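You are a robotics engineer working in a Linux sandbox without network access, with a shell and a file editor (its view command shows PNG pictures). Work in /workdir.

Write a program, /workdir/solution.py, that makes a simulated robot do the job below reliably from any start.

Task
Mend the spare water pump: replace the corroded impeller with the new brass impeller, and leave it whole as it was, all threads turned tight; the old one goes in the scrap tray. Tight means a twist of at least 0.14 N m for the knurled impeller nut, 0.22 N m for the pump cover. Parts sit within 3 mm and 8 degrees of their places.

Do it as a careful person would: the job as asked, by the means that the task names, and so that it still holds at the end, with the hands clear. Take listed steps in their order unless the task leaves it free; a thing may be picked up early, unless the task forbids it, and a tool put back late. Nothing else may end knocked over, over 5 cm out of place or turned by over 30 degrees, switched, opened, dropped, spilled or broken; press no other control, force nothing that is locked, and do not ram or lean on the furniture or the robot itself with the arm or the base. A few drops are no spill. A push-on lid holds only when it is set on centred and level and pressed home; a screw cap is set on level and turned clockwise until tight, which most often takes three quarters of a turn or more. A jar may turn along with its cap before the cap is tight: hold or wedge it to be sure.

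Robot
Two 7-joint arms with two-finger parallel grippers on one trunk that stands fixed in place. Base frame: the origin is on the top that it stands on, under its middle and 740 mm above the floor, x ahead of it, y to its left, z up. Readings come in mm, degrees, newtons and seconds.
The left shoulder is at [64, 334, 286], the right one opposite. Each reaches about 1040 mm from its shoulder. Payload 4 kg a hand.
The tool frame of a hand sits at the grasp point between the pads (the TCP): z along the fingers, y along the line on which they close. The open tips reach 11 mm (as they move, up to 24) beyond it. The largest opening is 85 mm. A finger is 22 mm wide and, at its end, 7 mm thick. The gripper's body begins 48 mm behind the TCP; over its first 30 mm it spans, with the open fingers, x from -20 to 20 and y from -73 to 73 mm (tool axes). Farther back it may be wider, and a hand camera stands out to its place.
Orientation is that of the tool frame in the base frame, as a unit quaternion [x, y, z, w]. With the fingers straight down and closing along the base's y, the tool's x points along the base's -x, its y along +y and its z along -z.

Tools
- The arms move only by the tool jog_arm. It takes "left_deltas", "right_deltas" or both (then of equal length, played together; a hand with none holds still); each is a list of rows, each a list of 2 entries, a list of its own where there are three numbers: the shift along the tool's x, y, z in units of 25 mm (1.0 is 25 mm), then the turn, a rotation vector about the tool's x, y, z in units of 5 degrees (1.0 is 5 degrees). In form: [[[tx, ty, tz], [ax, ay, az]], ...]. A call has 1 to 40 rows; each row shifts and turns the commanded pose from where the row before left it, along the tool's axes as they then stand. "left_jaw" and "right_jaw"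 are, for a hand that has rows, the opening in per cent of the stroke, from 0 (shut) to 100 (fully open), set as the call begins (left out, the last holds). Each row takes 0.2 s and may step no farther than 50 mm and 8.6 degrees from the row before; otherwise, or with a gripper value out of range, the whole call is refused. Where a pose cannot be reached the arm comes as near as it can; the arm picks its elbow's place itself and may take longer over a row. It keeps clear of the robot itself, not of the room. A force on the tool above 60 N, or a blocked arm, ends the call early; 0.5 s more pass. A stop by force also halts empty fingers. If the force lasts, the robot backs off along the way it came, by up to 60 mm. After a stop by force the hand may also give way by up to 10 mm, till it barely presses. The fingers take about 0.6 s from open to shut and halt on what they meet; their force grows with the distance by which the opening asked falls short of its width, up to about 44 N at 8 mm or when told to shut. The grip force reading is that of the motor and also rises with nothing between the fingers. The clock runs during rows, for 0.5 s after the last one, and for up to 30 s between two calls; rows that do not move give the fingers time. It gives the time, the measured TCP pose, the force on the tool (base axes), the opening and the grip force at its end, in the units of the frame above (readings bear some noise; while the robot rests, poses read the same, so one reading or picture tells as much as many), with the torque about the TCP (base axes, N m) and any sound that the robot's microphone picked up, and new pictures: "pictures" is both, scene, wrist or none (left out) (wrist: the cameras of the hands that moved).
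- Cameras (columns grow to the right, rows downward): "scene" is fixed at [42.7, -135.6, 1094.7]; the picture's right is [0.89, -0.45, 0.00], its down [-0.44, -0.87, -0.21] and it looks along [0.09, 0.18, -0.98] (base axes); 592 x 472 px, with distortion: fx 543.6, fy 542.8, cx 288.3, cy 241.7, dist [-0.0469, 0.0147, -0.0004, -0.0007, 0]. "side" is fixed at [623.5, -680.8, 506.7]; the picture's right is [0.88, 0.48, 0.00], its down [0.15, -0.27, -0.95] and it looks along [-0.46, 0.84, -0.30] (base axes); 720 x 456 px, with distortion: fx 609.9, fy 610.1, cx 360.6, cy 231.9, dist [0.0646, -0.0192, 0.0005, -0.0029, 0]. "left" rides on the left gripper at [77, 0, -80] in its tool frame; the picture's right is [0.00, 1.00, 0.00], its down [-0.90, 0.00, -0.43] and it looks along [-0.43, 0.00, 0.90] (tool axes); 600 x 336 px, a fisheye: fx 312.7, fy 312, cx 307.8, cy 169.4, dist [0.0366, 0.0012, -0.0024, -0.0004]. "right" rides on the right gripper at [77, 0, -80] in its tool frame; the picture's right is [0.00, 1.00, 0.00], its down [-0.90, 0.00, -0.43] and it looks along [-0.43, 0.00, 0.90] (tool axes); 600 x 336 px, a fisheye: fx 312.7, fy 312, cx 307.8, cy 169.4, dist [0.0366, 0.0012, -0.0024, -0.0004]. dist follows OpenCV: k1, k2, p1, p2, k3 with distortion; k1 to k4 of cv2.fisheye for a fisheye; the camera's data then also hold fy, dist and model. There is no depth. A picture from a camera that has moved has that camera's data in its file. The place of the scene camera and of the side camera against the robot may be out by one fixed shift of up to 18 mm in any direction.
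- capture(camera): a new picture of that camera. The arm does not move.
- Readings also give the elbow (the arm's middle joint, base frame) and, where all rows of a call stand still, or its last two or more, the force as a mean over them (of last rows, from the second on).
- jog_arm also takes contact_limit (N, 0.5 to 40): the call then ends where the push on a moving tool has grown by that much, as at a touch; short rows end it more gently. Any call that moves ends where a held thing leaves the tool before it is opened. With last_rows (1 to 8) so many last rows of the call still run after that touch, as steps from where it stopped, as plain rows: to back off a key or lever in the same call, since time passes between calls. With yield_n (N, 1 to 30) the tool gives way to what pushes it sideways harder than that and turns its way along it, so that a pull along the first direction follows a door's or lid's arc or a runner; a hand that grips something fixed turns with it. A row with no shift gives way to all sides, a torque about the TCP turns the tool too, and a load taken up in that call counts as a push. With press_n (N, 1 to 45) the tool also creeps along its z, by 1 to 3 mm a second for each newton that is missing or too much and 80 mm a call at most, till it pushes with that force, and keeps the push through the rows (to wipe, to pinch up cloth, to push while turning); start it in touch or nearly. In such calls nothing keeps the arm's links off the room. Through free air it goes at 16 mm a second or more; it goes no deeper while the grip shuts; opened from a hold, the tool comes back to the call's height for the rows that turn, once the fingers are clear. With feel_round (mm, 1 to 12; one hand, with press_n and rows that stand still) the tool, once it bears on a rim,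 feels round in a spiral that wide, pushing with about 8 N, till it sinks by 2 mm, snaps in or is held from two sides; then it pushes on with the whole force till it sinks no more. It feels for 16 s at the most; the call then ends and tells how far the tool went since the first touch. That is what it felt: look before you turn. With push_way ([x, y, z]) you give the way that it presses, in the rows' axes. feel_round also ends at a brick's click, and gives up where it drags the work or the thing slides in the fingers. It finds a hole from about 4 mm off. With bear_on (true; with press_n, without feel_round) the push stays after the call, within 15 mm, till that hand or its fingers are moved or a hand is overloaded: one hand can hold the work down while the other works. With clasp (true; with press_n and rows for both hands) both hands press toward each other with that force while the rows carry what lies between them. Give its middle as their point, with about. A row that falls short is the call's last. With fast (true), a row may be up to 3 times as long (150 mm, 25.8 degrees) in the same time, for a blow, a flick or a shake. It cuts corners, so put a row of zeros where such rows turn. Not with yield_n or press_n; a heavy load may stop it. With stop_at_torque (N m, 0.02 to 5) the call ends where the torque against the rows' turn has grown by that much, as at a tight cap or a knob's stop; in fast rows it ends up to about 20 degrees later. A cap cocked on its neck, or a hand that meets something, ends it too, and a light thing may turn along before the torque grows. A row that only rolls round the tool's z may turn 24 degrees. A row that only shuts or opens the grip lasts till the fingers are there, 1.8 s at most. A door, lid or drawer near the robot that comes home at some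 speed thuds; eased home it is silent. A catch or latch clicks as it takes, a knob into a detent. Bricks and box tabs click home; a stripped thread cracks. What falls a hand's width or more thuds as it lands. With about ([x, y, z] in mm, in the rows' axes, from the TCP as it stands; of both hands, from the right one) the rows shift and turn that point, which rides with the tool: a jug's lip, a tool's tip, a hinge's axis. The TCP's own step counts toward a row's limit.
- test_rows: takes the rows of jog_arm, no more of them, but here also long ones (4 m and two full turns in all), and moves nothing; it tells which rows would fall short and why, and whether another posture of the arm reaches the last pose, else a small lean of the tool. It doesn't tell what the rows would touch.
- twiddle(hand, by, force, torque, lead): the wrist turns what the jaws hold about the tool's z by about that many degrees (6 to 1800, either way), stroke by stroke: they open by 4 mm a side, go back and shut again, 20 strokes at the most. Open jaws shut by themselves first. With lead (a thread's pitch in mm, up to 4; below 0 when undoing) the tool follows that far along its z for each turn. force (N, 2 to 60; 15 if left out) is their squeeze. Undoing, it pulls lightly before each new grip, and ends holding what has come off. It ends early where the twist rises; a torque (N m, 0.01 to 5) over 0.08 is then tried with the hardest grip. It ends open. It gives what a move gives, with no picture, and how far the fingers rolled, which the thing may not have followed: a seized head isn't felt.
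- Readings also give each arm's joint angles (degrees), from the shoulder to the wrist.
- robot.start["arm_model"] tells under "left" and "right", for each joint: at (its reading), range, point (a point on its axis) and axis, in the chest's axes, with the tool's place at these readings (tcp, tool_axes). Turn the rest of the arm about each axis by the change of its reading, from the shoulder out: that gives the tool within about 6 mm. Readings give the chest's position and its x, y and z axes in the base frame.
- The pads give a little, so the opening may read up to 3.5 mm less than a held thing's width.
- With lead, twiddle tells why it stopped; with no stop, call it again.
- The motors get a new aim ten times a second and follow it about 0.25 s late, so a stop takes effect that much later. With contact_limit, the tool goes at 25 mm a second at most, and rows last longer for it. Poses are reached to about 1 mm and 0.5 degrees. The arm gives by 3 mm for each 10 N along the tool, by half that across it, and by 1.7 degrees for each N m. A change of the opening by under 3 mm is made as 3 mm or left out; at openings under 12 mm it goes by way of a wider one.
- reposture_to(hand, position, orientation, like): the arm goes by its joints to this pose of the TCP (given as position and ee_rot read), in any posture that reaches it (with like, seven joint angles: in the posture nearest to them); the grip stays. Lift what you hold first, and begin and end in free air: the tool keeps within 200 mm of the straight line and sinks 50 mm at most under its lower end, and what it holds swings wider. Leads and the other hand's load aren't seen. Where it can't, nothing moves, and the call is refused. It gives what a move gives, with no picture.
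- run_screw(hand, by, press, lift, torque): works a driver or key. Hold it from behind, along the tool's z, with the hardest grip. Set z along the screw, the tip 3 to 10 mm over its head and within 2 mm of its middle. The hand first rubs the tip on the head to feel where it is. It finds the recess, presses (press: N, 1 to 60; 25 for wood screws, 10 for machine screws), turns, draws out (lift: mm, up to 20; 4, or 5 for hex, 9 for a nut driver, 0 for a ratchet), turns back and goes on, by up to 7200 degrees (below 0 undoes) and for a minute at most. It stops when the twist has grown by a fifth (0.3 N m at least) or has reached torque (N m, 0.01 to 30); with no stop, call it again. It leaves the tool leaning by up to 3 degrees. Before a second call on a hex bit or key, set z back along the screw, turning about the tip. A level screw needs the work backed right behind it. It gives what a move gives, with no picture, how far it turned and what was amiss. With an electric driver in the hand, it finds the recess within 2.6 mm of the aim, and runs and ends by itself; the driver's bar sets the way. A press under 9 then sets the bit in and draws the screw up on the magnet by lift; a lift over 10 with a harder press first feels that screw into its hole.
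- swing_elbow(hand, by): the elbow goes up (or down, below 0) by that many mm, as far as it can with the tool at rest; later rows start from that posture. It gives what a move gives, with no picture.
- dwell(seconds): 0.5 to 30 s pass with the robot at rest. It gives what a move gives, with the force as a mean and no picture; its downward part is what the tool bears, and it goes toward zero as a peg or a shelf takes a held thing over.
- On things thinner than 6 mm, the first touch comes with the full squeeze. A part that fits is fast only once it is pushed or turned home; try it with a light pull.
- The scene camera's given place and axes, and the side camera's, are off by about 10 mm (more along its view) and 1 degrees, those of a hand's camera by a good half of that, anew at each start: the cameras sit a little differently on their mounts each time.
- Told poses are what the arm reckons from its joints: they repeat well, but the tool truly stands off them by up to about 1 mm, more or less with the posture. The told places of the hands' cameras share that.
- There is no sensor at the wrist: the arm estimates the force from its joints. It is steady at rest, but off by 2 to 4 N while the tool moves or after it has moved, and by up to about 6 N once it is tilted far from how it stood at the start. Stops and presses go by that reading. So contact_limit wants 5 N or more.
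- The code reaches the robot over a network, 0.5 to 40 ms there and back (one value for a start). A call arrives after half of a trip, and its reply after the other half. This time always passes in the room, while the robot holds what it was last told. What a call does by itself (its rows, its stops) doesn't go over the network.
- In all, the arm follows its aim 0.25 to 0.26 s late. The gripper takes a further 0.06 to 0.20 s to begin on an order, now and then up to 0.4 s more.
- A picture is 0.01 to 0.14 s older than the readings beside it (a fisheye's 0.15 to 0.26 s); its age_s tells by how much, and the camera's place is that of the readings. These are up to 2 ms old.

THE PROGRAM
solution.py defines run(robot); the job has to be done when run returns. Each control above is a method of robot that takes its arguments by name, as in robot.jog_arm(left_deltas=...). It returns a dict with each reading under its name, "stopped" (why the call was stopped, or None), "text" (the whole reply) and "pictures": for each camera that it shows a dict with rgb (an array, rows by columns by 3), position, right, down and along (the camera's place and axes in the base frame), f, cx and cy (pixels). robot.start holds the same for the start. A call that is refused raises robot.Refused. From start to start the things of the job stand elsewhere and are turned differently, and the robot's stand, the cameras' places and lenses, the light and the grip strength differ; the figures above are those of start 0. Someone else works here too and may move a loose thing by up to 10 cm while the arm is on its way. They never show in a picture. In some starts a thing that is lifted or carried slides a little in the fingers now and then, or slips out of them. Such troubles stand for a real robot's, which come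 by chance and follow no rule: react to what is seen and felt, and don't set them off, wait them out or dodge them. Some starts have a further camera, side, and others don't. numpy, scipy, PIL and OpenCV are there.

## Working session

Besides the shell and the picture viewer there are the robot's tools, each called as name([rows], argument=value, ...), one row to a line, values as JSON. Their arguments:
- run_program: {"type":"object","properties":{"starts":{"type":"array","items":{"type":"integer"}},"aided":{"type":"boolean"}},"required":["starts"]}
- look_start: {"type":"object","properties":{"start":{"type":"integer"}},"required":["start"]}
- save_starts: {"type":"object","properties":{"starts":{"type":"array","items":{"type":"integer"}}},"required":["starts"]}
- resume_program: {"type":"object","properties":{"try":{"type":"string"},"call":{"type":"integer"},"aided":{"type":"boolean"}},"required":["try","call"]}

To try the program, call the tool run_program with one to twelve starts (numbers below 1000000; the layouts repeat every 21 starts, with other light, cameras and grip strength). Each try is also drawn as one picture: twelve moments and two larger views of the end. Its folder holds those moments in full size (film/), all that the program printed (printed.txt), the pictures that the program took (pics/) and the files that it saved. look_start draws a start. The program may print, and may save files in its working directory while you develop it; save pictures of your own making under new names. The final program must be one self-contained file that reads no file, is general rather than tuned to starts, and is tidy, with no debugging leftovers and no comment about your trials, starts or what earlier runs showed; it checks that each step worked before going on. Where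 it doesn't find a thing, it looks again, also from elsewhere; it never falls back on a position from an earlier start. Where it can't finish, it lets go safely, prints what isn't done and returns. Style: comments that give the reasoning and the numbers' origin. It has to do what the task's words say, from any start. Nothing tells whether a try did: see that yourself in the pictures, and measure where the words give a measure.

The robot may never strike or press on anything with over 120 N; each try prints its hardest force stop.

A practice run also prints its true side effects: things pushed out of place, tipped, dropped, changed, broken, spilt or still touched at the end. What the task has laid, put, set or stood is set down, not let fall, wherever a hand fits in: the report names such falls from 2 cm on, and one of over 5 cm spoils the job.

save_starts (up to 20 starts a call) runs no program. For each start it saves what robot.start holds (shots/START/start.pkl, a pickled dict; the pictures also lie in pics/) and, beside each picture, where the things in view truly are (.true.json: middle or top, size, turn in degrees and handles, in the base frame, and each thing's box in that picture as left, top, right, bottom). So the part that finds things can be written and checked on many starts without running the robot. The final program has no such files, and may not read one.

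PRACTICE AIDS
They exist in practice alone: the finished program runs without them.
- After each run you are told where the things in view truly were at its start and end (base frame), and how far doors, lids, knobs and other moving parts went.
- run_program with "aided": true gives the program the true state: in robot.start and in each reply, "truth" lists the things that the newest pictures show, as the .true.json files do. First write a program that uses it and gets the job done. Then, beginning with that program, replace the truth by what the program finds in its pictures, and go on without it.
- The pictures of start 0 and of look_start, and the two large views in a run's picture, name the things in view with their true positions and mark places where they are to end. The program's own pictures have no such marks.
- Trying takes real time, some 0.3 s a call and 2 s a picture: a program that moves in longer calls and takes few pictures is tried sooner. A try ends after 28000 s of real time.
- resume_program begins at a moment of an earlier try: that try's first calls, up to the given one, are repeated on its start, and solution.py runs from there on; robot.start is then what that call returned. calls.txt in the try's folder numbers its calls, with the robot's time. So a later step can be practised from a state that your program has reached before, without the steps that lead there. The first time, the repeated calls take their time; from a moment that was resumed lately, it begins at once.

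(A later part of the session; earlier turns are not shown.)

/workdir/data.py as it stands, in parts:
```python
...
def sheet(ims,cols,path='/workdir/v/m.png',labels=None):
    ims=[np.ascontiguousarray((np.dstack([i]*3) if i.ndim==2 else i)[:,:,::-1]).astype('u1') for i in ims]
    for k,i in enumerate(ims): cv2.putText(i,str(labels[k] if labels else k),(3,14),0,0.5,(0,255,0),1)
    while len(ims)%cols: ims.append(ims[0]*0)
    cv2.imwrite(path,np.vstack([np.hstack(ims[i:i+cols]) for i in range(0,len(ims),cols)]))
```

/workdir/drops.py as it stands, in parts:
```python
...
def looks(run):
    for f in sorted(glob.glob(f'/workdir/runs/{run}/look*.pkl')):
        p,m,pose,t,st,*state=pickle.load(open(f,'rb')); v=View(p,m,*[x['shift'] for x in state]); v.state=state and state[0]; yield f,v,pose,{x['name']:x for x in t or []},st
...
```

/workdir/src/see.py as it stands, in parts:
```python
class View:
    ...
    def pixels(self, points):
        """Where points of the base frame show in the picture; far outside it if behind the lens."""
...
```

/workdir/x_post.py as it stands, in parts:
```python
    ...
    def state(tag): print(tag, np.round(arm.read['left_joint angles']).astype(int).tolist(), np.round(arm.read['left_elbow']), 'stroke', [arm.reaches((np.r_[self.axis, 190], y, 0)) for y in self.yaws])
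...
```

run_program(starts=[224,225,226,227,228,229,230,231,232,233,234,235], aided=true)

```text
start 224: the program ran to its end; ended at 1146 s after 726 calls; force stops 0; side effects: none; picture: runs/040_start224/film.png
truly, at the start (base frame, mm): new brass impeller middle [255.0, -9.0, 12.0], turned 95.0 degrees; pump cover middle [150.0, -130.0, 169.0], turned 90.0 degrees; scrap tray top [130.0, 60.0, 4.0], turned 0.0 degrees
truly, at the end (base frame, mm): new brass impeller middle [255.0, -9.0, 12.0], turned 95.0 degrees; diffuser ring middle [-81.0, -181.0, 15.0], turned 90.0 degrees; knurled impeller nut middle [290.0, -130.0, 10.0], turned -109.0 degrees; pump cover middle [259.0, -260.0, 29.0], turned -178.0 degrees; corroded impeller middle [157.0, -148.0, 152.0], turned -147.0 degrees; scrap tray top [130.0, 60.0, 4.0], turned 0.0 degrees; scrap tray middle [130.0, 60.0, 11.0], turned 90.0 degrees
(dropped impeller nut): looking for it
(dropped corroded impeller): looking for it
the fingers missed the corroded impeller: looking for it
the fingers missed the corroded impeller: looking for it
the corroded impeller slipped from the fingers: looking for it
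the fingers missed the corroded impeller: looking for it
Stopped: the hand cannot get at the corroded impeller. Not done: put the corroded impeller in the scrap tray; fit the brass impeller.
t=1146 | {'reach': 183, 'look': 101} | t=311 DROP impeller r18 | t=492 DROP corroded r10 | t=591 WRONG find_part:corr | t=722 WRONG find_part:corr | t=854 WRONG find_part:corr | t=986 WRONG find_part:corr | t=1120 WRONG find_part:corr

start 225: the program ran to its end; ended at 381 s after 287 calls; force stops 0; side effects: wp cover on the floor; picture: runs/040_start225/film.png
truly, at the start (base frame, mm): new brass impeller middle [249.0, -19.0, 12.0], turned 101.0 degrees; pump cover middle [150.0, -130.0, 169.0], turned 90.0 degrees; scrap tray top [130.0, 60.0, 4.0], turned 0.0 degrees
truly, at the end (base frame, mm): new brass impeller middle [249.0, -19.0, 12.0], turned 101.0 degrees; diffuser ring middle [150.0, -130.0, 155.0], turned 90.0 degrees; knurled impeller nut middle [150.0, -130.0, 159.0], turned 90.0 degrees; pump cover middle [375.0, -23.0, -711.0], turned -151.0 degrees; scrap tray top [130.0, 60.0, 4.0], turned 0.0 degrees; scrap tray middle [130.0, 60.0, 11.0], turned 90.0 degrees
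(dropped pump cover): looking for it
Stopped: the hand cannot get at the pump cover. Not done: unscrew the cover; lift out the diffuser ring; unscrew the nut; find the shaft; put the corroded impeller in the scrap tray; fit the brass impeller.
t=381 | {'reach': 108, 'look': 39} | t=157 thud | t=158 thud, thud | t=158 DROP pump cov r18 | t=263 WRONG find_part:pump | t=367 WRONG find_part:pump

start 226: the program ran to its end; ended at 652 s after 642 calls; force stops 0; side effects: wp cover is still touched; picture: runs/040_start226/film.png
truly, at the start (base frame, mm): new brass impeller middle [174.0, -321.0, 12.0], turned -37.0 degrees; pump cover middle [20.0, -200.0, 169.0], turned 0.0 degrees; scrap tray top [210.0, -180.0, 4.0], turned -90.0 degrees; leaflet middle [309.0, 13.0, 133.0], turned -7.0 degrees; feed auger middle [465.0, -324.0, 24.0], turned 0.0 degrees; yoke middle [386.0, -195.0, 19.0], turned 0.0 degrees
truly, at the end (base frame, mm): new brass impeller middle [174.0, -321.0, 12.0], turned -37.0 degrees; diffuser ring middle [19.0, -199.0, 155.0], turned 0.0 degrees; knurled impeller nut middle [20.0, -200.0, 159.0], turned 0.0 degrees; pump cover middle [-4.0, -279.0, 91.0], turned 108.0 degrees; corroded impeller middle [20.0, -200.0, 140.0], turned 0.0 degrees; scrap tray top [210.0, -180.0, 4.0], turned -90.0 degrees; scrap tray middle [210.0, -180.0, 11.0], turned 0.0 degrees; leaflet middle [309.0, 13.0, 133.0], turned -7.0 degrees
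(dropped pump cover): looking for it
the fingers missed the diffuser ring: looking for it
the arm did not get where it was sent (out of reach): trying another way
the fingers missed the diffuser ring: looking for it
the fingers missed the impeller nut: looking for it
the arm did not get where it was sent (out of reach): trying another way
the arm did not get where it was sent (stopped in row 9 (left hand): the force on the tool changed by as much as was asked; the commanded pose now lies on the row's line, as far along as the tool got): trying another way
the fingers missed the impeller nut: looking for it
the fingers missed the impeller nut: looking for it
Stopped: the square of the shaft cannot be made out. Not done: find the shaft; put the corroded impeller in the scrap tray; fit the brass impeller.
t=652 | {'reach': 273, 'look': 69} | t=139 DROP pump cov r11 | t=198 WRONG find_part:pump | t=289 WRONG find_part:diff | t=382 WRONG find_part:diff | t=474 WRONG find_part:impe | t=613 WRONG find_part:impe

start 227: the program ran to its end; ended at 727 s after 966 calls; force stops 0; side effects: wp nut on the floor; picture: runs/040_start227/film.png
truly, at the start (base frame, mm): new brass impeller middle [288.0, -93.0, 12.0], turned 112.0 degrees; pump cover middle [150.0, -130.0, 169.0], turned 90.0 degrees; scrap tray top [130.0, 60.0, 4.0], turned 0.0 degrees
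truly, at the end (base frame, mm): new brass impeller middle [288.0, -93.0, 12.0], turned 112.0 degrees; diffuser ring middle [261.0, 0.0, 15.0], turned 135.0 degrees; pump cover middle [261.0, -280.0, 29.0], turned 177.0 degrees; corroded impeller middle [150.0, -130.0, 140.0], turned 89.0 degrees; scrap tray top [130.0, 60.0, 4.0], turned 0.0 degrees; scrap tray middle [130.0, 60.0, 11.0], turned 90.0 degrees
(dropped impeller nut): looking for it
the impeller nut slipped from the fingers: looking for it
Stopped: gym cap. Not done: unscrew the nut; find the shaft; put the corroded impeller in the scrap tray; fit the brass impeller.
t=727 | {'reach': 651, 'look': 53} | t=305 DROP impeller r29 | t=445 thud | t=446 thud, thud | t=553 WRONG find_part:impe | t=670 WRONG find_part:impe | t=716 WRONG spot:impeller

start 228: the program ran to its end; ended at 1058 s after 1014 calls; force stops 0; side effects: none; picture: runs/040_start228/film.png
truly, at the start (base frame, mm): new brass impeller middle [157.0, -326.0, 12.0], turned -17.0 degrees; pump cover middle [20.0, -200.0, 169.0], turned 0.0 degrees; scrap tray top [210.0, -180.0, 4.0], turned -90.0 degrees; leaflet middle [332.0, 48.0, 133.0], turned -16.0 degrees; yoke middle [386.0, -195.0, 19.0], turned 0.0 degrees; small enamel cup middle [490.0, -230.0, 17.0], turned 0.0 degrees; feed auger middle [465.0, -324.0, 24.0], turned 0.0 degrees
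truly, at the end (base frame, mm): new brass impeller middle [157.0, -326.0, 12.0], turned -17.0 degrees; diffuser ring middle [46.0, -83.0, 15.0], turned 110.0 degrees; knurled impeller nut middle [-109.0, -190.0, 7.0], turned -127.0 degrees; pump cover middle [84.0, 3.0, 32.0], turned -178.0 degrees; corroded impeller middle [47.0, -199.0, 164.0], turned -20.0 degrees; scrap tray top [210.0, -180.0, 4.0], turned -90.0 degrees; scrap tray middle [210.0, -180.0, 11.0], turned 0.0 degrees
the pump cover slipped from the fingers: looking for it
(dropped pump cover): looking for it
(dropped diffuser ring): looking for it
(dropped corroded impeller): looking for it
the fingers missed the corroded impeller: looking for it
the fingers missed the corroded impeller: looking for it
the fingers missed the corroded impeller: looking for it
the fingers missed the corroded impeller: looking for it
the fingers caught something else than the corroded impeller: looking for it
Stopped: the corroded impeller is nowhere to be seen. Not done: put the corroded impeller in the scrap tray; fit the brass impeller.
t=1058 | {'reach': 334, 'look': 107} | t=182 DROP pump cov r8 | t=216 thud | t=217 DROP diffuser r6 | t=458 DROP corroded r21 | t=511 WRONG find_part:corr | t=606 WRONG find_part:corr | t=693 WRONG find_part:corr | t=780 WRONG find_part:corr | t=964 WRONG find_part:corr

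start 229: the program ran to its end; ended at 1052 s after 771 calls; force stops 0; side effects: wp worn on the floor; picture: runs/040_start229/film.png
truly, at the start (base frame, mm): new brass impeller middle [279.0, 12.0, 12.0], turned 82.0 degrees; pump cover middle [150.0, -130.0, 169.0], turned 90.0 degrees; scrap tray top [130.0, 60.0, 4.0], turned 0.0 degrees
truly, at the end (base frame, mm): new brass impeller middle [279.0, 12.0, 12.0], turned 82.0 degrees; diffuser ring middle [-80.0, -187.0, 15.0], turned 90.0 degrees; knurled impeller nut middle [274.0, -177.0, 10.0], turned -150.0 degrees; pump cover middle [260.0, -298.0, 29.0], turned 89.0 degrees; corroded impeller middle [287.0, 830.0, -728.0], turned 105.0 degrees; scrap tray top [130.0, 60.0, 4.0], turned 0.0 degrees; scrap tray middle [130.0, 60.0, 11.0], turned 90.0 degrees
(dropped impeller nut): looking for it
(dropped corroded impeller): looking for it
the fingers missed the corroded impeller: looking for it
the fingers missed the corroded impeller: looking for it
the corroded impeller slipped from the fingers: looking for it
Stopped: the corroded impeller is nowhere to be seen. Not done: put the corroded impeller in the scrap tray; fit the brass impeller.
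t=1052 | {'reach': 252, 'look': 86} | t=303 DROP impeller r29 | t=453 WRONG spot:impeller  | t=483 DROP corroded r14 | t=578 WRONG find_part:corr | t=709 WRONG find_part:corr | t=840 WRONG find_part:corr | t=936 thud

start 230: the program ran to its end; ended at 1197 s after 1162 calls; force stops 0; side effects: none; picture: runs/040_start230/film.png
truly, at the start (base frame, mm): new brass impeller middle [209.0, -305.0, 12.0], turned 0.0 degrees; pump cover middle [20.0, -200.0, 169.0], turned 0.0 degrees; scrap tray top [210.0, -180.0, 4.0], turned -90.0 degrees; leaflet middle [364.0, 90.0, 133.0], turned 16.0 degrees; yoke middle [386.0, -195.0, 19.0], turned 0.0 degrees; small enamel cup middle [490.0, -230.0, 17.0], turned 0.0 degrees
truly, at the end (base frame, mm): new brass impeller middle [20.0, -200.0, 140.0], turned 90.0 degrees; diffuser ring middle [-121.0, -159.0, 15.0], turned 157.0 degrees; knurled impeller nut middle [-119.0, -239.0, 7.0], turned -82.0 degrees; pump cover middle [189.0, 231.0, 29.0], turned -10.0 degrees; corroded impeller middle [209.0, -179.0, 16.0], turned -41.0 degrees; scrap tray top [210.0, -180.0, 4.0], turned -90.0 degrees; scrap tray middle [210.0, -180.0, 11.0], turned 0.0 degrees; yoke middle [386.0, -195.0, 19.0], turned 0.0 degrees
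(dropped pump cover): looking for it
the fingers missed the pump cover: looking for it
(dropped diffuser ring): looking for it
the fingers missed the diffuser ring: looking for it
the arm did not get where it was sent (out of reach): trying another way
the arm did not get where it was sent (out of reach): trying another way
the fingers caught something else than the diffuser ring: looking for it
(dropped corroded impeller): looking for it
the fingers missed the corroded impeller: looking for it
the fingers missed the corroded impeller: looking for it
the fingers missed the corroded impeller: looking for it
the brass impeller slipped from the fingers: looking for it
The pump is mended.
t=1197 | {'reach': 405, 'look': 120} | t=141 DROP pump cov r8 | t=209 WRONG find_part:pump | t=286 WRONG find_part:pump | t=307 DROP diffuser r6 | t=370 WRONG find_part:diff | t=449 WRONG find_part:diff | t=798 DROP corroded r21 | t=852 WRONG find_part:corr | t=936 WRONG find_part:corr | t=1022 WRONG find_part:corr

start 231: the program ran to its end; ended at 511 s after 355 calls; force stops 0; side effects: wp cover on the floor; picture: runs/040_start231/film.png
truly, at the start (base frame, mm): new brass impeller middle [262.0, -32.0, 12.0], turned 66.0 degrees; pump cover middle [150.0, -130.0, 169.0], turned 90.0 degrees; scrap tray top [130.0, 60.0, 4.0], turned 0.0 degrees
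truly, at the end (base frame, mm): new brass impeller middle [262.0, -32.0, 12.0], turned 66.0 degrees; diffuser ring middle [151.0, -131.0, 155.0], turned 89.0 degrees; knurled impeller nut middle [150.0, -130.0, 159.0], turned 90.0 degrees; pump cover middle [-361.0, -304.0, -708.0], turned 28.0 degrees; corroded impeller middle [150.0, -130.0, 140.0], turned 90.0 degrees; scrap tray top [130.0, 60.0, 4.0], turned 0.0 degrees; scrap tray middle [130.0, 60.0, 11.0], turned 90.0 degrees
(dropped pump cover): looking for it
the fingers missed the pump cover: looking for it
Stopped: the hand cannot get at the pump cover. Not done: unscrew the cover; lift out the diffuser ring; unscrew the nut; find the shaft; put the corroded impeller in the scrap tray; fit the brass impeller.
t=511 | {'reach': 121, 'look': 51} | t=162 thud | t=164 thud, thud, thud | t=164 DROP pump cov r12 | t=267 WRONG find_part:pump | t=396 WRONG find_part:pump | t=499 WRONG find_part:pump

start 232: the program ran to its end; ended at 787 s after 577 calls; force stops 0; side effects: none; picture: runs/040_start232/film.png
truly, at the start (base frame, mm): new brass impeller middle [254.0, -56.0, 12.0], turned 65.0 degrees; pump cover middle [150.0, -130.0, 169.0], turned 90.0 degrees; scrap tray top [130.0, 60.0, 4.0], turned 0.0 degrees
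truly, at the end (base frame, mm): new brass impeller middle [150.0, -130.0, 140.0], turned 1.0 degrees; diffuser ring middle [122.0, 183.0, 25.0], turned 26.0 degrees; knurled impeller nut middle [291.0, -129.0, 7.0], turned 61.0 degrees; pump cover middle [13.0, -179.0, 33.0], turned 6.0 degrees; corroded impeller middle [116.0, 62.0, 16.0], turned 113.0 degrees; scrap tray top [130.0, 60.0, 4.0], turned 0.0 degrees; scrap tray middle [130.0, 60.0, 11.0], turned 90.0 degrees; leaflet middle [-211.0, -18.0, 133.0], turned 75.0 degrees; yoke middle [145.0, 237.0, 19.0], turned 90.0 degrees
(dropped pump cover): looking for it
(dropped diffuser ring): looking for it
(dropped corroded impeller): looking for it
(dropped brass impeller): looking for it
The pump is mended.
t=787 | {'reach': 164, 'look': 67} | t=163 thud | t=164 DROP pump cov r18 | t=192 thud | t=192 DROP diffuser r14 | t=456 DROP corroded r17 | t=552 WRONG find_part:corr | t=620 DROP brass im r29

start 233: the program ran to its end; ended at 1059 s after 880 calls; force stops 0; side effects: none; picture: runs/040_start233/film.png
truly, at the start (base frame, mm): new brass impeller middle [244.0, -289.0, 12.0], turned -33.0 degrees; pump cover middle [20.0, -200.0, 169.0], turned 0.0 degrees; scrap tray top [210.0, -180.0, 4.0], turned -90.0 degrees; leaflet middle [334.0, 123.0, 133.0], turned -18.0 degrees; feed auger middle [465.0, -324.0, 24.0], turned 0.0 degrees; yoke middle [386.0, -195.0, 19.0], turned 0.0 degrees; grinding ring middle [608.0, -327.0, 37.0], turned 0.0 degrees; small enamel cup middle [490.0, -230.0, 17.0], turned 0.0 degrees; scrap tray middle [210.0, -180.0, 11.0], turned 0.0 degrees
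truly, at the end (base frame, mm): new brass impeller middle [40.0, -202.0, 152.0], turned 72.0 degrees; diffuser ring middle [-141.0, -281.0, 15.0], turned -90.0 degrees; knurled impeller nut middle [188.0, -71.0, 10.0], turned 175.0 degrees; pump cover middle [-142.0, -152.0, 29.0], turned -135.0 degrees; corroded impeller middle [211.0, -181.0, 16.0], turned 1.0 degrees; scrap tray top [210.0, -180.0, 4.0], turned -90.0 degrees; scrap tray middle [210.0, -180.0, 11.0], turned 0.0 degrees
(dropped impeller nut): looking for it
(dropped corroded impeller): looking for it
(dropped brass impeller): looking for it
the fingers missed the brass impeller: looking for it
the fingers missed the brass impeller: looking for it
the arm did not get where it was sent (out of reach): trying another way
the fingers caught something else than the brass impeller: looking for it
Stopped: the hand cannot get at the brass impeller. Not done: fit the brass impeller.
t=1059 | {'reach': 248, 'look': 98} | t=352 DROP impeller r31 | t=497 DROP corroded r30 | t=630 DROP brass im r7 | t=705 WRONG find_part:bras | t=788 WRONG find_part:bras | t=875 WRONG find_part:bras | t=961 WRONG find_part:bras | t=1042 WRONG find_part:bras

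start 234: the program ran to its end; ended at 953 s after 892 calls; force stops 0; side effects: none; picture: runs/040_start234/film.png
truly, at the start (base frame, mm): new brass impeller middle [168.0, -278.0, 12.0], turned 5.0 degrees; pump cover middle [20.0, -200.0, 169.0], turned 0.0 degrees; scrap tray top [210.0, -180.0, 4.0], turned -90.0 degrees; leaflet middle [370.0, 91.0, 133.0], turned 9.0 degrees; feed auger middle [465.0, -324.0, 24.0], turned 0.0 degrees
truly, at the end (base frame, mm): new brass impeller middle [20.0, -200.0, 140.0], turned 0.0 degrees; knurled impeller nut middle [167.0, -79.0, 10.0], turned -15.0 degrees; pump cover middle [-142.0, -152.0, 29.0], turned -45.0 degrees; corroded impeller middle [208.0, -180.0, 16.0], turned 0.0 degrees; scrap tray top [210.0, -180.0, 4.0], turned -90.0 degrees; scrap tray middle [210.0, -180.0, 11.0], turned 0.0 degrees; yoke middle [386.0, -195.0, 19.0], turned 0.0 degrees
(dropped impeller nut): looking for it
the fingers missed the impeller nut: looking for it
(dropped corroded impeller): looking for it
the fingers missed the corroded impeller: looking for it
(dropped brass impeller): looking for it
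The pump is mended.
t=953 | {'reach': 306, 'look': 80} | t=343 DROP impeller r25 | t=614 DROP corroded r22 | t=669 WRONG find_part:corr | t=821 DROP brass im r17

start 235: the program ran to its end; ended at 981 s after 848 calls; force stops 0; side effects: wp diffuser is still touched; picture: runs/040_start235/film.png
truly, at the start (base frame, mm): new brass impeller middle [205.0, -289.0, 12.0], turned -4.0 degrees; pump cover middle [20.0, -200.0, 169.0], turned 0.0 degrees; scrap tray top [210.0, -180.0, 4.0], turned -90.0 degrees; leaflet middle [294.0, 67.0, 133.0], turned 18.0 degrees; yoke middle [386.0, -195.0, 19.0], turned 0.0 degrees; small enamel cup middle [490.0, -230.0, 17.0], turned 0.0 degrees; feed auger middle [465.0, -324.0, 24.0], turned 0.0 degrees; grinding ring middle [608.0, -327.0, 37.0], turned 0.0 degrees; scrap tray middle [210.0, -180.0, 11.0], turned 0.0 degrees
truly, at the end (base frame, mm): new brass impeller middle [205.0, -289.0, 12.0], turned -4.0 degrees; diffuser ring middle [-1.0, -72.0, 23.0], turned 30.0 degrees; knurled impeller nut middle [-110.0, -201.0, 7.0], turned -127.0 degrees; pump cover middle [-32.0, -317.0, 34.0], turned -158.0 degrees; corroded impeller middle [30.0, -217.0, 153.0], turned 42.0 degrees; scrap tray top [210.0, -180.0, 4.0], turned -90.0 degrees; scrap tray middle [210.0, -180.0, 11.0], turned 0.0 degrees
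(dropped pump cover): looking for it
(dropped diffuser ring): looking for it
(dropped corroded impeller): looking for it
the fingers missed the corroded impeller: looking for it
the arm did not get where it was sent (out of reach): trying another way
the fingers missed the corroded impeller: looking for it
the fingers caught something else than the corroded impeller: looking for it
the fingers caught something else than the corroded impeller: looking for it
Stopped: the corroded impeller is nowhere to be seen. Not done: put the corroded impeller in the scrap tray; fit the brass impeller.
t=981 | {'reach': 220, 'look': 101} | t=145 thud | t=145 DROP pump cov r17 | t=205 thud | t=207 DROP diffuser r18 | t=441 DROP corroded r8 | t=502 WRONG find_part:corr | t=591 WRONG find_part:corr | t=711 WRONG find_part:corr | t=790 WRONG find_part:corr | t=880 WRONG find_part:corr
```

```bash
cd /workdir; cat show.py; for s in 224 228 229 230 233 235; do echo == $s; grep -n "PART\|search_head\|fish\|LOOK" runs/040_start$s/log.txt | awk '/search_head/{f=6} f>0{print; f--}' | cut -c1-220 | head -24; done
```

```text
# show.py RUN look look ... : pictures with the believed outline of the part in hand of that step
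from drops import *
L={int(f[-7:-4]):(f,v,pose,t,st) for f,v,pose,t,st in looks(sys.argv[1])}
ims=[];lab=[]
for n in map(int,sys.argv[2:]):
    f,v,pose,t,st=L[n]; im=v.rgb.copy()
    name=st and st[-1].partition(':')[2]
    if name:
        p=PARTS[name]; vars(p).update(v.state['parts'][name])
        if p.place is not None:
            mid=np.r_[p.place,p.ground+p.height(p.axis)]; s=v.place-mid; s/=np.linalg.norm(s)
            for u in v.pixels(outline(p,p.axis,s)[0]+mid): cv2.circle(im,(int(u[0]),int(u[1])),1,(255,0,255),-1)
    ims.append(im); lab.append(f"{n} {st[-1] if st else ''} lean{pose[2]}")
sheet(ims,2 if len(ims)<5 else 3,labels=lab)
== 224
241:>>> search_head:impeller nut t=411
244:    LOOK 29
247:    LOOK 30
250:    LOOK 31
251:    = search_head [(np.float64(0.3276123728631139), array([ 137. , -161.5]), array([-0.4, -0.7,  0.5]), 152), (np.float64(0.6379629830978031), array([ 130.7, -139.5]), array([ 0.2, -0.9,  0.3]), 136), (np.float64(0.6
252:    PART None [ 130.7 -139.3] g136 tilt 75 yaw -78 False true (array([ 130., -139.,  148.]), 17.0, 105)  cpu 44.6
253:    PART None [ 130.7 -139.3] g136 tilt 75 yaw -78 False true (array([ 130., -139.,  148.]), 17.0, 105)  cpu 44.6
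256:>>> fish:impeller nut t=421
276:    LOOK 32
279:    PART True [ 288.  -133.6] g0 tilt 90 yaw 162 False true (array([ 290., -130.,   10.]), -109.0, 90)  cpu 0.6
355:>>> search_head:corroded impeller t=580
358:    LOOK 46
361:    LOOK 47
364:    LOOK 48
365:    = search_head [(np.float64(0.5764967356369296), array([ 148.6, -144.4]), array([-0.1, -0.3,  1. ]), 148), (np.float64(0.4103516793993741), array([ 147.9, -132.7]), array([0., 0., 1.]), 132), (np.float64(0.4019263
366:    PART None [ 148.6 -144.4] g148 tilt 15 yaw -103 False true (array([ 143., -151.,  153.]), 149.0, 85) WRONG cpu 30.0
367:    PART None [ 148.6 -144.4] g148 tilt 15 yaw -103 False true (array([ 143., -151.,  153.]), 149.0, 85) WRONG cpu 30.0
372:    LOOK 49
376:>>> fish:corroded impeller t=610
382:    !! fish Slip('the fingers missed the corroded impeller')
426:>>> search_head:corroded impeller t=709
429:    LOOK 59
432:    LOOK 60
435:    LOOK 61
== 228
431:>>> search_head:corroded impeller t=505
434:    LOOK 38
437:    LOOK 39
440:    LOOK 40
441:    = search_head [(np.float64(0.6148255730503187), array([  34.2, -199.4]), array([ 0.7, -0.3,  0.7]), 148), (np.float64(0.6215368880429419), array([  33., -199.]), array([ 0.7, -0.3,  0.7]), 144), (np.float64(0.530
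442:    PART None [  33. -199.] g144 tilt 45 yaw -21 False true (array([  54., -213.,  164.]), -9.0, 0) WRONG cpu 21.1
443:    PART None [  33. -199.] g144 tilt 45 yaw -21 False true (array([  54., -213.,  164.]), -9.0, 0) WRONG cpu 21.2
448:    LOOK 41
452:>>> fish:corroded impeller t=527
460:    !! fish Slip('the fingers missed the corroded impeller')
501:>>> search_head:corroded impeller t=600
504:    LOOK 50
507:    LOOK 51
510:    LOOK 52
511:    = search_head [(np.float64(0.6200124451720157), array([  28.2, -188.7]), array([0.7, 0.3, 0.7]), 148), (np.float64(0.4532190448665633), array([  50.7, -205. ]), array([-0. , -0.5,  0.9]), 152), (np.float64(0.6080
512:    PART None [  28.2 -188.7] g148 tilt 45 yaw 21 False true (array([  56., -210.,  164.]), -14.0, 0) WRONG cpu 28.1
513:    PART None [  28.2 -188.7] g148 tilt 45 yaw 21 False true (array([  56., -210.,  164.]), -14.0, 0) WRONG cpu 28.2
518:    LOOK 53
522:>>> fish:corroded impeller t=624
530:    !! fish Slip('the fingers missed the corroded impeller')
566:>>> search_head:corroded impeller t=686
569:    LOOK 61
572:    LOOK 62
575:    LOOK 63
== 229
242:>>> search_head:impeller nut t=404
245:    LOOK 29
248:    LOOK 30
251:    LOOK 31
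252:    = search_head [(np.float64(0.6765277179369206), array([ 162.2, -148. ]), array([ 0.7, -0.7,  0.3]), 136), (np.float64(0.6806210564550793), array([ 161.3, -148.7]), array([ 0.7, -0.7,  0.3]), 136), (np.float64(0.6
253:    PART None [ 161.3 -148.7] g136 tilt 75 yaw -47 False true (array([ 163., -149.,  148.]), -96.0, 115)  cpu 47.5
254:    PART None [ 161.3 -148.7] g136 tilt 75 yaw -47 False true (array([ 163., -149.,  148.]), -96.0, 115)  cpu 47.6
257:>>> fish:impeller nut t=415
276:    LOOK 32
279:    PART True [ 273.  -167.5] g0 tilt 90 yaw -153 False true (array([ 274., -177.,   10.]), -150.0, 90) WRONG cpu 0.6
355:>>> search_head:corroded impeller t=568
358:    LOOK 46
361:    LOOK 47
364:    LOOK 48
365:    = search_head [(np.float64(0.5568694068462222), array([ 139. , -125.7]), array([-1. , -0.1,  0.3]), 148), (np.float64(0.42492188752414317), array([ 140.2, -134.4]), array([ 0.3,  0. , -1. ]), 136), (np.float64(0.
366:    PART None [ 139.  -125.7] g148 tilt 75 yaw -172 False true (array([ 128., -135.,  152.]), 99.0, 93) WRONG cpu 27.5
367:    PART None [ 139.  -125.7] g148 tilt 75 yaw -172 False true (array([ 128., -135.,  152.]), 99.0, 93) WRONG cpu 27.5
372:    LOOK 49
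376:>>> fish:corroded impeller t=599
382:    !! fish Slip('the fingers missed the corroded impeller')
426:>>> search_head:corroded impeller t=700
429:    LOOK 59
432:    LOOK 60
435:    LOOK 61
== 230
156:>>> search_head:pump cover t=203
159:    LOOK 25
162:    LOOK 26
165:    LOOK 27
166:    = search_head [(np.float64(0.4059641966164219), array([  30. , -189.5]), array([0., 0., 1.]), 136), (np.float64(0.11380926677882311), array([  25.4, -207. ]), array([0., 0., 1.]), 132), (np.float64(0.429220439398
167:    PART None [  29.7 -189.3] g136 tilt 0 yaw -15 False true (array([189., 231.,  29.]), -10.0, 180) WRONG cpu 31.0
168:    PART None [  29.7 -189.3] g136 tilt 0 yaw -15 False true (array([189., 231.,  29.]), -10.0, 180) WRONG cpu 31.2
171:>>> fish:pump cover t=209
177:    !! fish Slip('the fingers missed the pump cover')
187:    LOOK 28
212:>>> search_head:pump cover t=279
215:    LOOK 34
218:    LOOK 35
221:    LOOK 36
222:    = search_head [(np.float64(0.27036565530127243), array([  27.8, -198.1]), array([0., 0., 1.]), 128), (np.float64(0.44165053438822915), array([  29.7, -187.1]), array([0., 0., 1.]), 140), (np.float64(0.42569891919
223:    PART None [ -15.8 -254.6] g0 tilt 126 yaw -108 False true (array([189., 231.,  29.]), -10.0, 180) WRONG cpu 22.2
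224:    PART None [ -15.8 -254.6] g0 tilt 126 yaw -108 False true (array([189., 231.,  29.]), -10.0, 180) WRONG cpu 22.4
248:    LOOK 37
252:    LOOK 38
256:    LOOK 39
274:>>> search_head:diffuser ring t=364
277:    LOOK 44
280:    LOOK 45
283:    LOOK 46
== 233
324:>>> search_head:impeller nut t=411
327:    LOOK 26
330:    LOOK 27
333:    LOOK 28
334:    = search_head [(np.float64(0.6866050975533076), array([  -4.8, -198.2]), array([ 0.9, -0.3, -0.3]), 128), (np.float64(0.7041928638729228), array([  -2.5, -197.7]), array([-0.9,  0.1,  0.5]), 136), (np.float64(0.6
335:    PART None [  -2.5 -197.7] g136 tilt 60 yaw 171 False true (array([   0., -198.,  146.]), 80.0, 90)  cpu 39.3
336:    PART None [  -2.5 -197.7] g136 tilt 60 yaw 171 False true (array([   0., -198.,  146.]), 80.0, 90)  cpu 39.4
339:>>> fish:impeller nut t=419
357:    LOOK 29
360:    PART True [188.3 -69.5] g0 tilt 90 yaw 87 False true (array([188., -71.,  10.]), 175.0, 90)  cpu 0.7
432:>>> search_head:corroded impeller t=553
435:    LOOK 42
438:    LOOK 43
441:    LOOK 44
442:    = search_head [(np.float64(0.5202096194767198), array([  19.4, -196. ]), array([0.4, 0.9, 0.3]), 132), (np.float64(0.5828679258999445), array([  23.4, -172.4]), array([0., 0., 1.]), 148), (np.float64(0.5994145138
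443:    PART None [  26.2 -172.3] g156 tilt 0 yaw 23 False true (array([  25., -171.,  164.]), 2.0, 0)  cpu 25.3
444:    PART None [  26.2 -172.3] g156 tilt 0 yaw 23 False true (array([  25., -171.,  164.]), 2.0, 0)  cpu 25.4
449:    LOOK 45
453:>>> fish:corroded impeller t=578
470:    LOOK 46
537:>>> search_head:brass impeller t=698
540:    LOOK 57
543:    LOOK 58
546:    LOOK 59
== 235
408:>>> search_head:corroded impeller t=495
411:    LOOK 40
414:    LOOK 41
417:    LOOK 42
418:    = search_head [(np.float64(0.6291510096009598), array([  29.1, -194.6]), array([-0.7, -0.1, -0.7]), 148), (np.float64(0.6621265584279539), array([  31.9, -201.3]), array([0.3, 0. , 1. ]), 148), (np.float64(0.6636
419:    PART None [  36.5 -199.7] g156 tilt 180 yaw 23 False true (array([  37., -205.,  155.]), 38.0, 71) WRONG cpu 24.7
420:    PART None [  36.5 -199.7] g156 tilt 180 yaw 23 False true (array([  37., -205.,  155.]), 38.0, 71) WRONG cpu 24.8
425:    LOOK 43
429:>>> fish:corroded impeller t=518
435:    !! fish Slip('the fingers missed the corroded impeller')
475:>>> search_head:corroded impeller t=584
478:    LOOK 52
481:    LOOK 53
484:    LOOK 54
485:    = search_head [(np.float64(0.6390798563590272), array([  36.6, -199.2]), array([-0.2, -0.1, -1. ]), 152), (np.float64(0.6505674722759711), array([  29.5, -198.9]), array([-0.7, -0.1, -0.7]), 148), (np.float64(0.6
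486:    PART None [  29.5 -198.9] g148 tilt 135 yaw -169 False true (array([  40., -207.,  152.]), 68.0, 90) WRONG cpu 28.1
487:    PART None [  29.5 -198.9] g148 tilt 135 yaw -169 False true (array([  40., -207.,  152.]), 68.0, 90) WRONG cpu 28.1
492:    LOOK 55
496:>>> fish:corroded impeller t=608
502:    !! fish Blocked('the arm did not get where it was sent (out of reach)')
563:>>> search_head:corroded impeller t=705
566:    LOOK 65
569:    LOOK 66
572:    LOOK 67
```

```bash
cd /workdir && cat drops.py; cat data.py | head -40; export OMP_NUM_THREADS=1 OPENBLAS_NUM_THREADS=1; cat > t21.py <<'E'
# crops of head views
from drops import *
ims=[];lab=[]
for run,ns in [('224',(46,47,48)),('228',(38,39,40)),('229',(46,47,48)),('233',(57,58,59)),('235',(40,41,42))]:
    L={int(f[-7:-4]):(f,v,pose,t,st) for f,v,pose,t,st in looks(f'runs/040_start{run}')}
    for n in ns:
        f,v,pose,t,st=L[n]; c=v.pixels(np.r_[v.state['axis'],150]).astype(int)
        im=cv2.getRectSubPix(v.rgb,(200,160),(float(c[0]),float(c[1])))
        ims.append(cv2.resize(im,None,fx=2,fy=2,interpolation=cv2.INTER_CUBIC)); lab.append(f'{run} {n}')
sheet(ims,3,labels=lab)
E
python3 t21.py
```

```text
import sys; sys.path.insert(0,'/workdir')
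import pickle,glob,numpy as np,cv2
exec(open('/workdir/src/head.py').read()+open('/workdir/src/see.py').read())
from data import sheet
NAMES = {'pump cover': 'pump cover', 'diffuser ring': 'diffuser ring', 'impeller nut': 'knurled impeller nut', 'corroded impeller': 'corroded impeller', 'brass impeller': 'new brass impeller'}
PARTS={p.name:p for p in pump_parts()}
def looks(run):
    for f in sorted(glob.glob(f'/workdir/runs/{run}/look*.pkl')):
        p,m,pose,t,st,*state=pickle.load(open(f,'rb')); v=View(p,m,*[x['shift'] for x in state]); v.state=state and state[0]; yield f,v,pose,{x['name']:x for x in t or []},st
def crop(view,c,size=60,out=200):
    u,v=view.pixels(np.array(c,float)); s=size/view.pixel_size(c[:2],c[2])
    M=np.array([[out/2/s,0,out/2-u*out/2/s],[0,out/2/s,out/2-v*out/2/s]])
    return cv2.warpAffine(view.rgb,M,(out,out),flags=cv2.INTER_CUBIC)
if __name__=='__main__':
    ims=[];lab=[]
    for d in sorted(glob.glob('/workdir/runs/031_*')):
        run=d.split('/')[-1]; per={}
        for f,view,pose,t,st in looks(run):
            if st and st[0].startswith('drop:') and len(st)==1:
                n=st[0][5:]; x=t.get(NAMES[n])
                if x and (x['tilt']>5 or x['centre'][2]>100): per.setdefault(n,[]).append((crop(view,x['centre'],PARTS[n].radius+22,170),f"{run[9:]}/{f[-6:-4]} t{x['tilt']}"))
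        for n,l in per.items():
            for im,la in (l[:1]+l[-2:]): ims.append(im); lab.append(la)
    sheet(ims,9,labels=lab)
import sys,glob; sys.path.insert(0,'/workdir')
from dev import *
def folder(n): return [f for f in sorted(glob.glob(f'/workdir/runs/02[345]_start{n}'))][-1]
def load(n,name):
    pic,rd,t=pickle.load(open(f'{folder(n)}/{name}.pkl','rb')); return pic,rd,{x['name']:x for x in t}
def sheet(ims,cols,path='/workdir/v/m.png',labels=None):
    ims=[np.ascontiguousarray((np.dstack([i]*3) if i.ndim==2 else i)[:,:,::-1]).astype('u1') for i in ims]
    for k,i in enumerate(ims): cv2.putText(i,str(labels[k] if labels else k),(3,14),0,0.5,(0,255,0),1)
    while len(ims)%cols: ims.append(ims[0]*0)
    cv2.imwrite(path,np.vstack([np.hstack(ims[i:i+cols]) for i in range(0,len(ims),cols)]))Traceback (most recent call last):
  File "/workdir/t21.py", line 7, in <module>
    f,v,pose,t,st=L[n]; c=v.pixels(np.r_[v.state['axis'],150]).astype(int)
                  ~^^^
KeyError: 46
```

```bash
cd /workdir && export OMP_NUM_THREADS=1 OPENBLAS_NUM_THREADS=1; sed -i "s#runs/040_start#040_start#" t21.py; python3 t21.py
```

```text
(no output)
```

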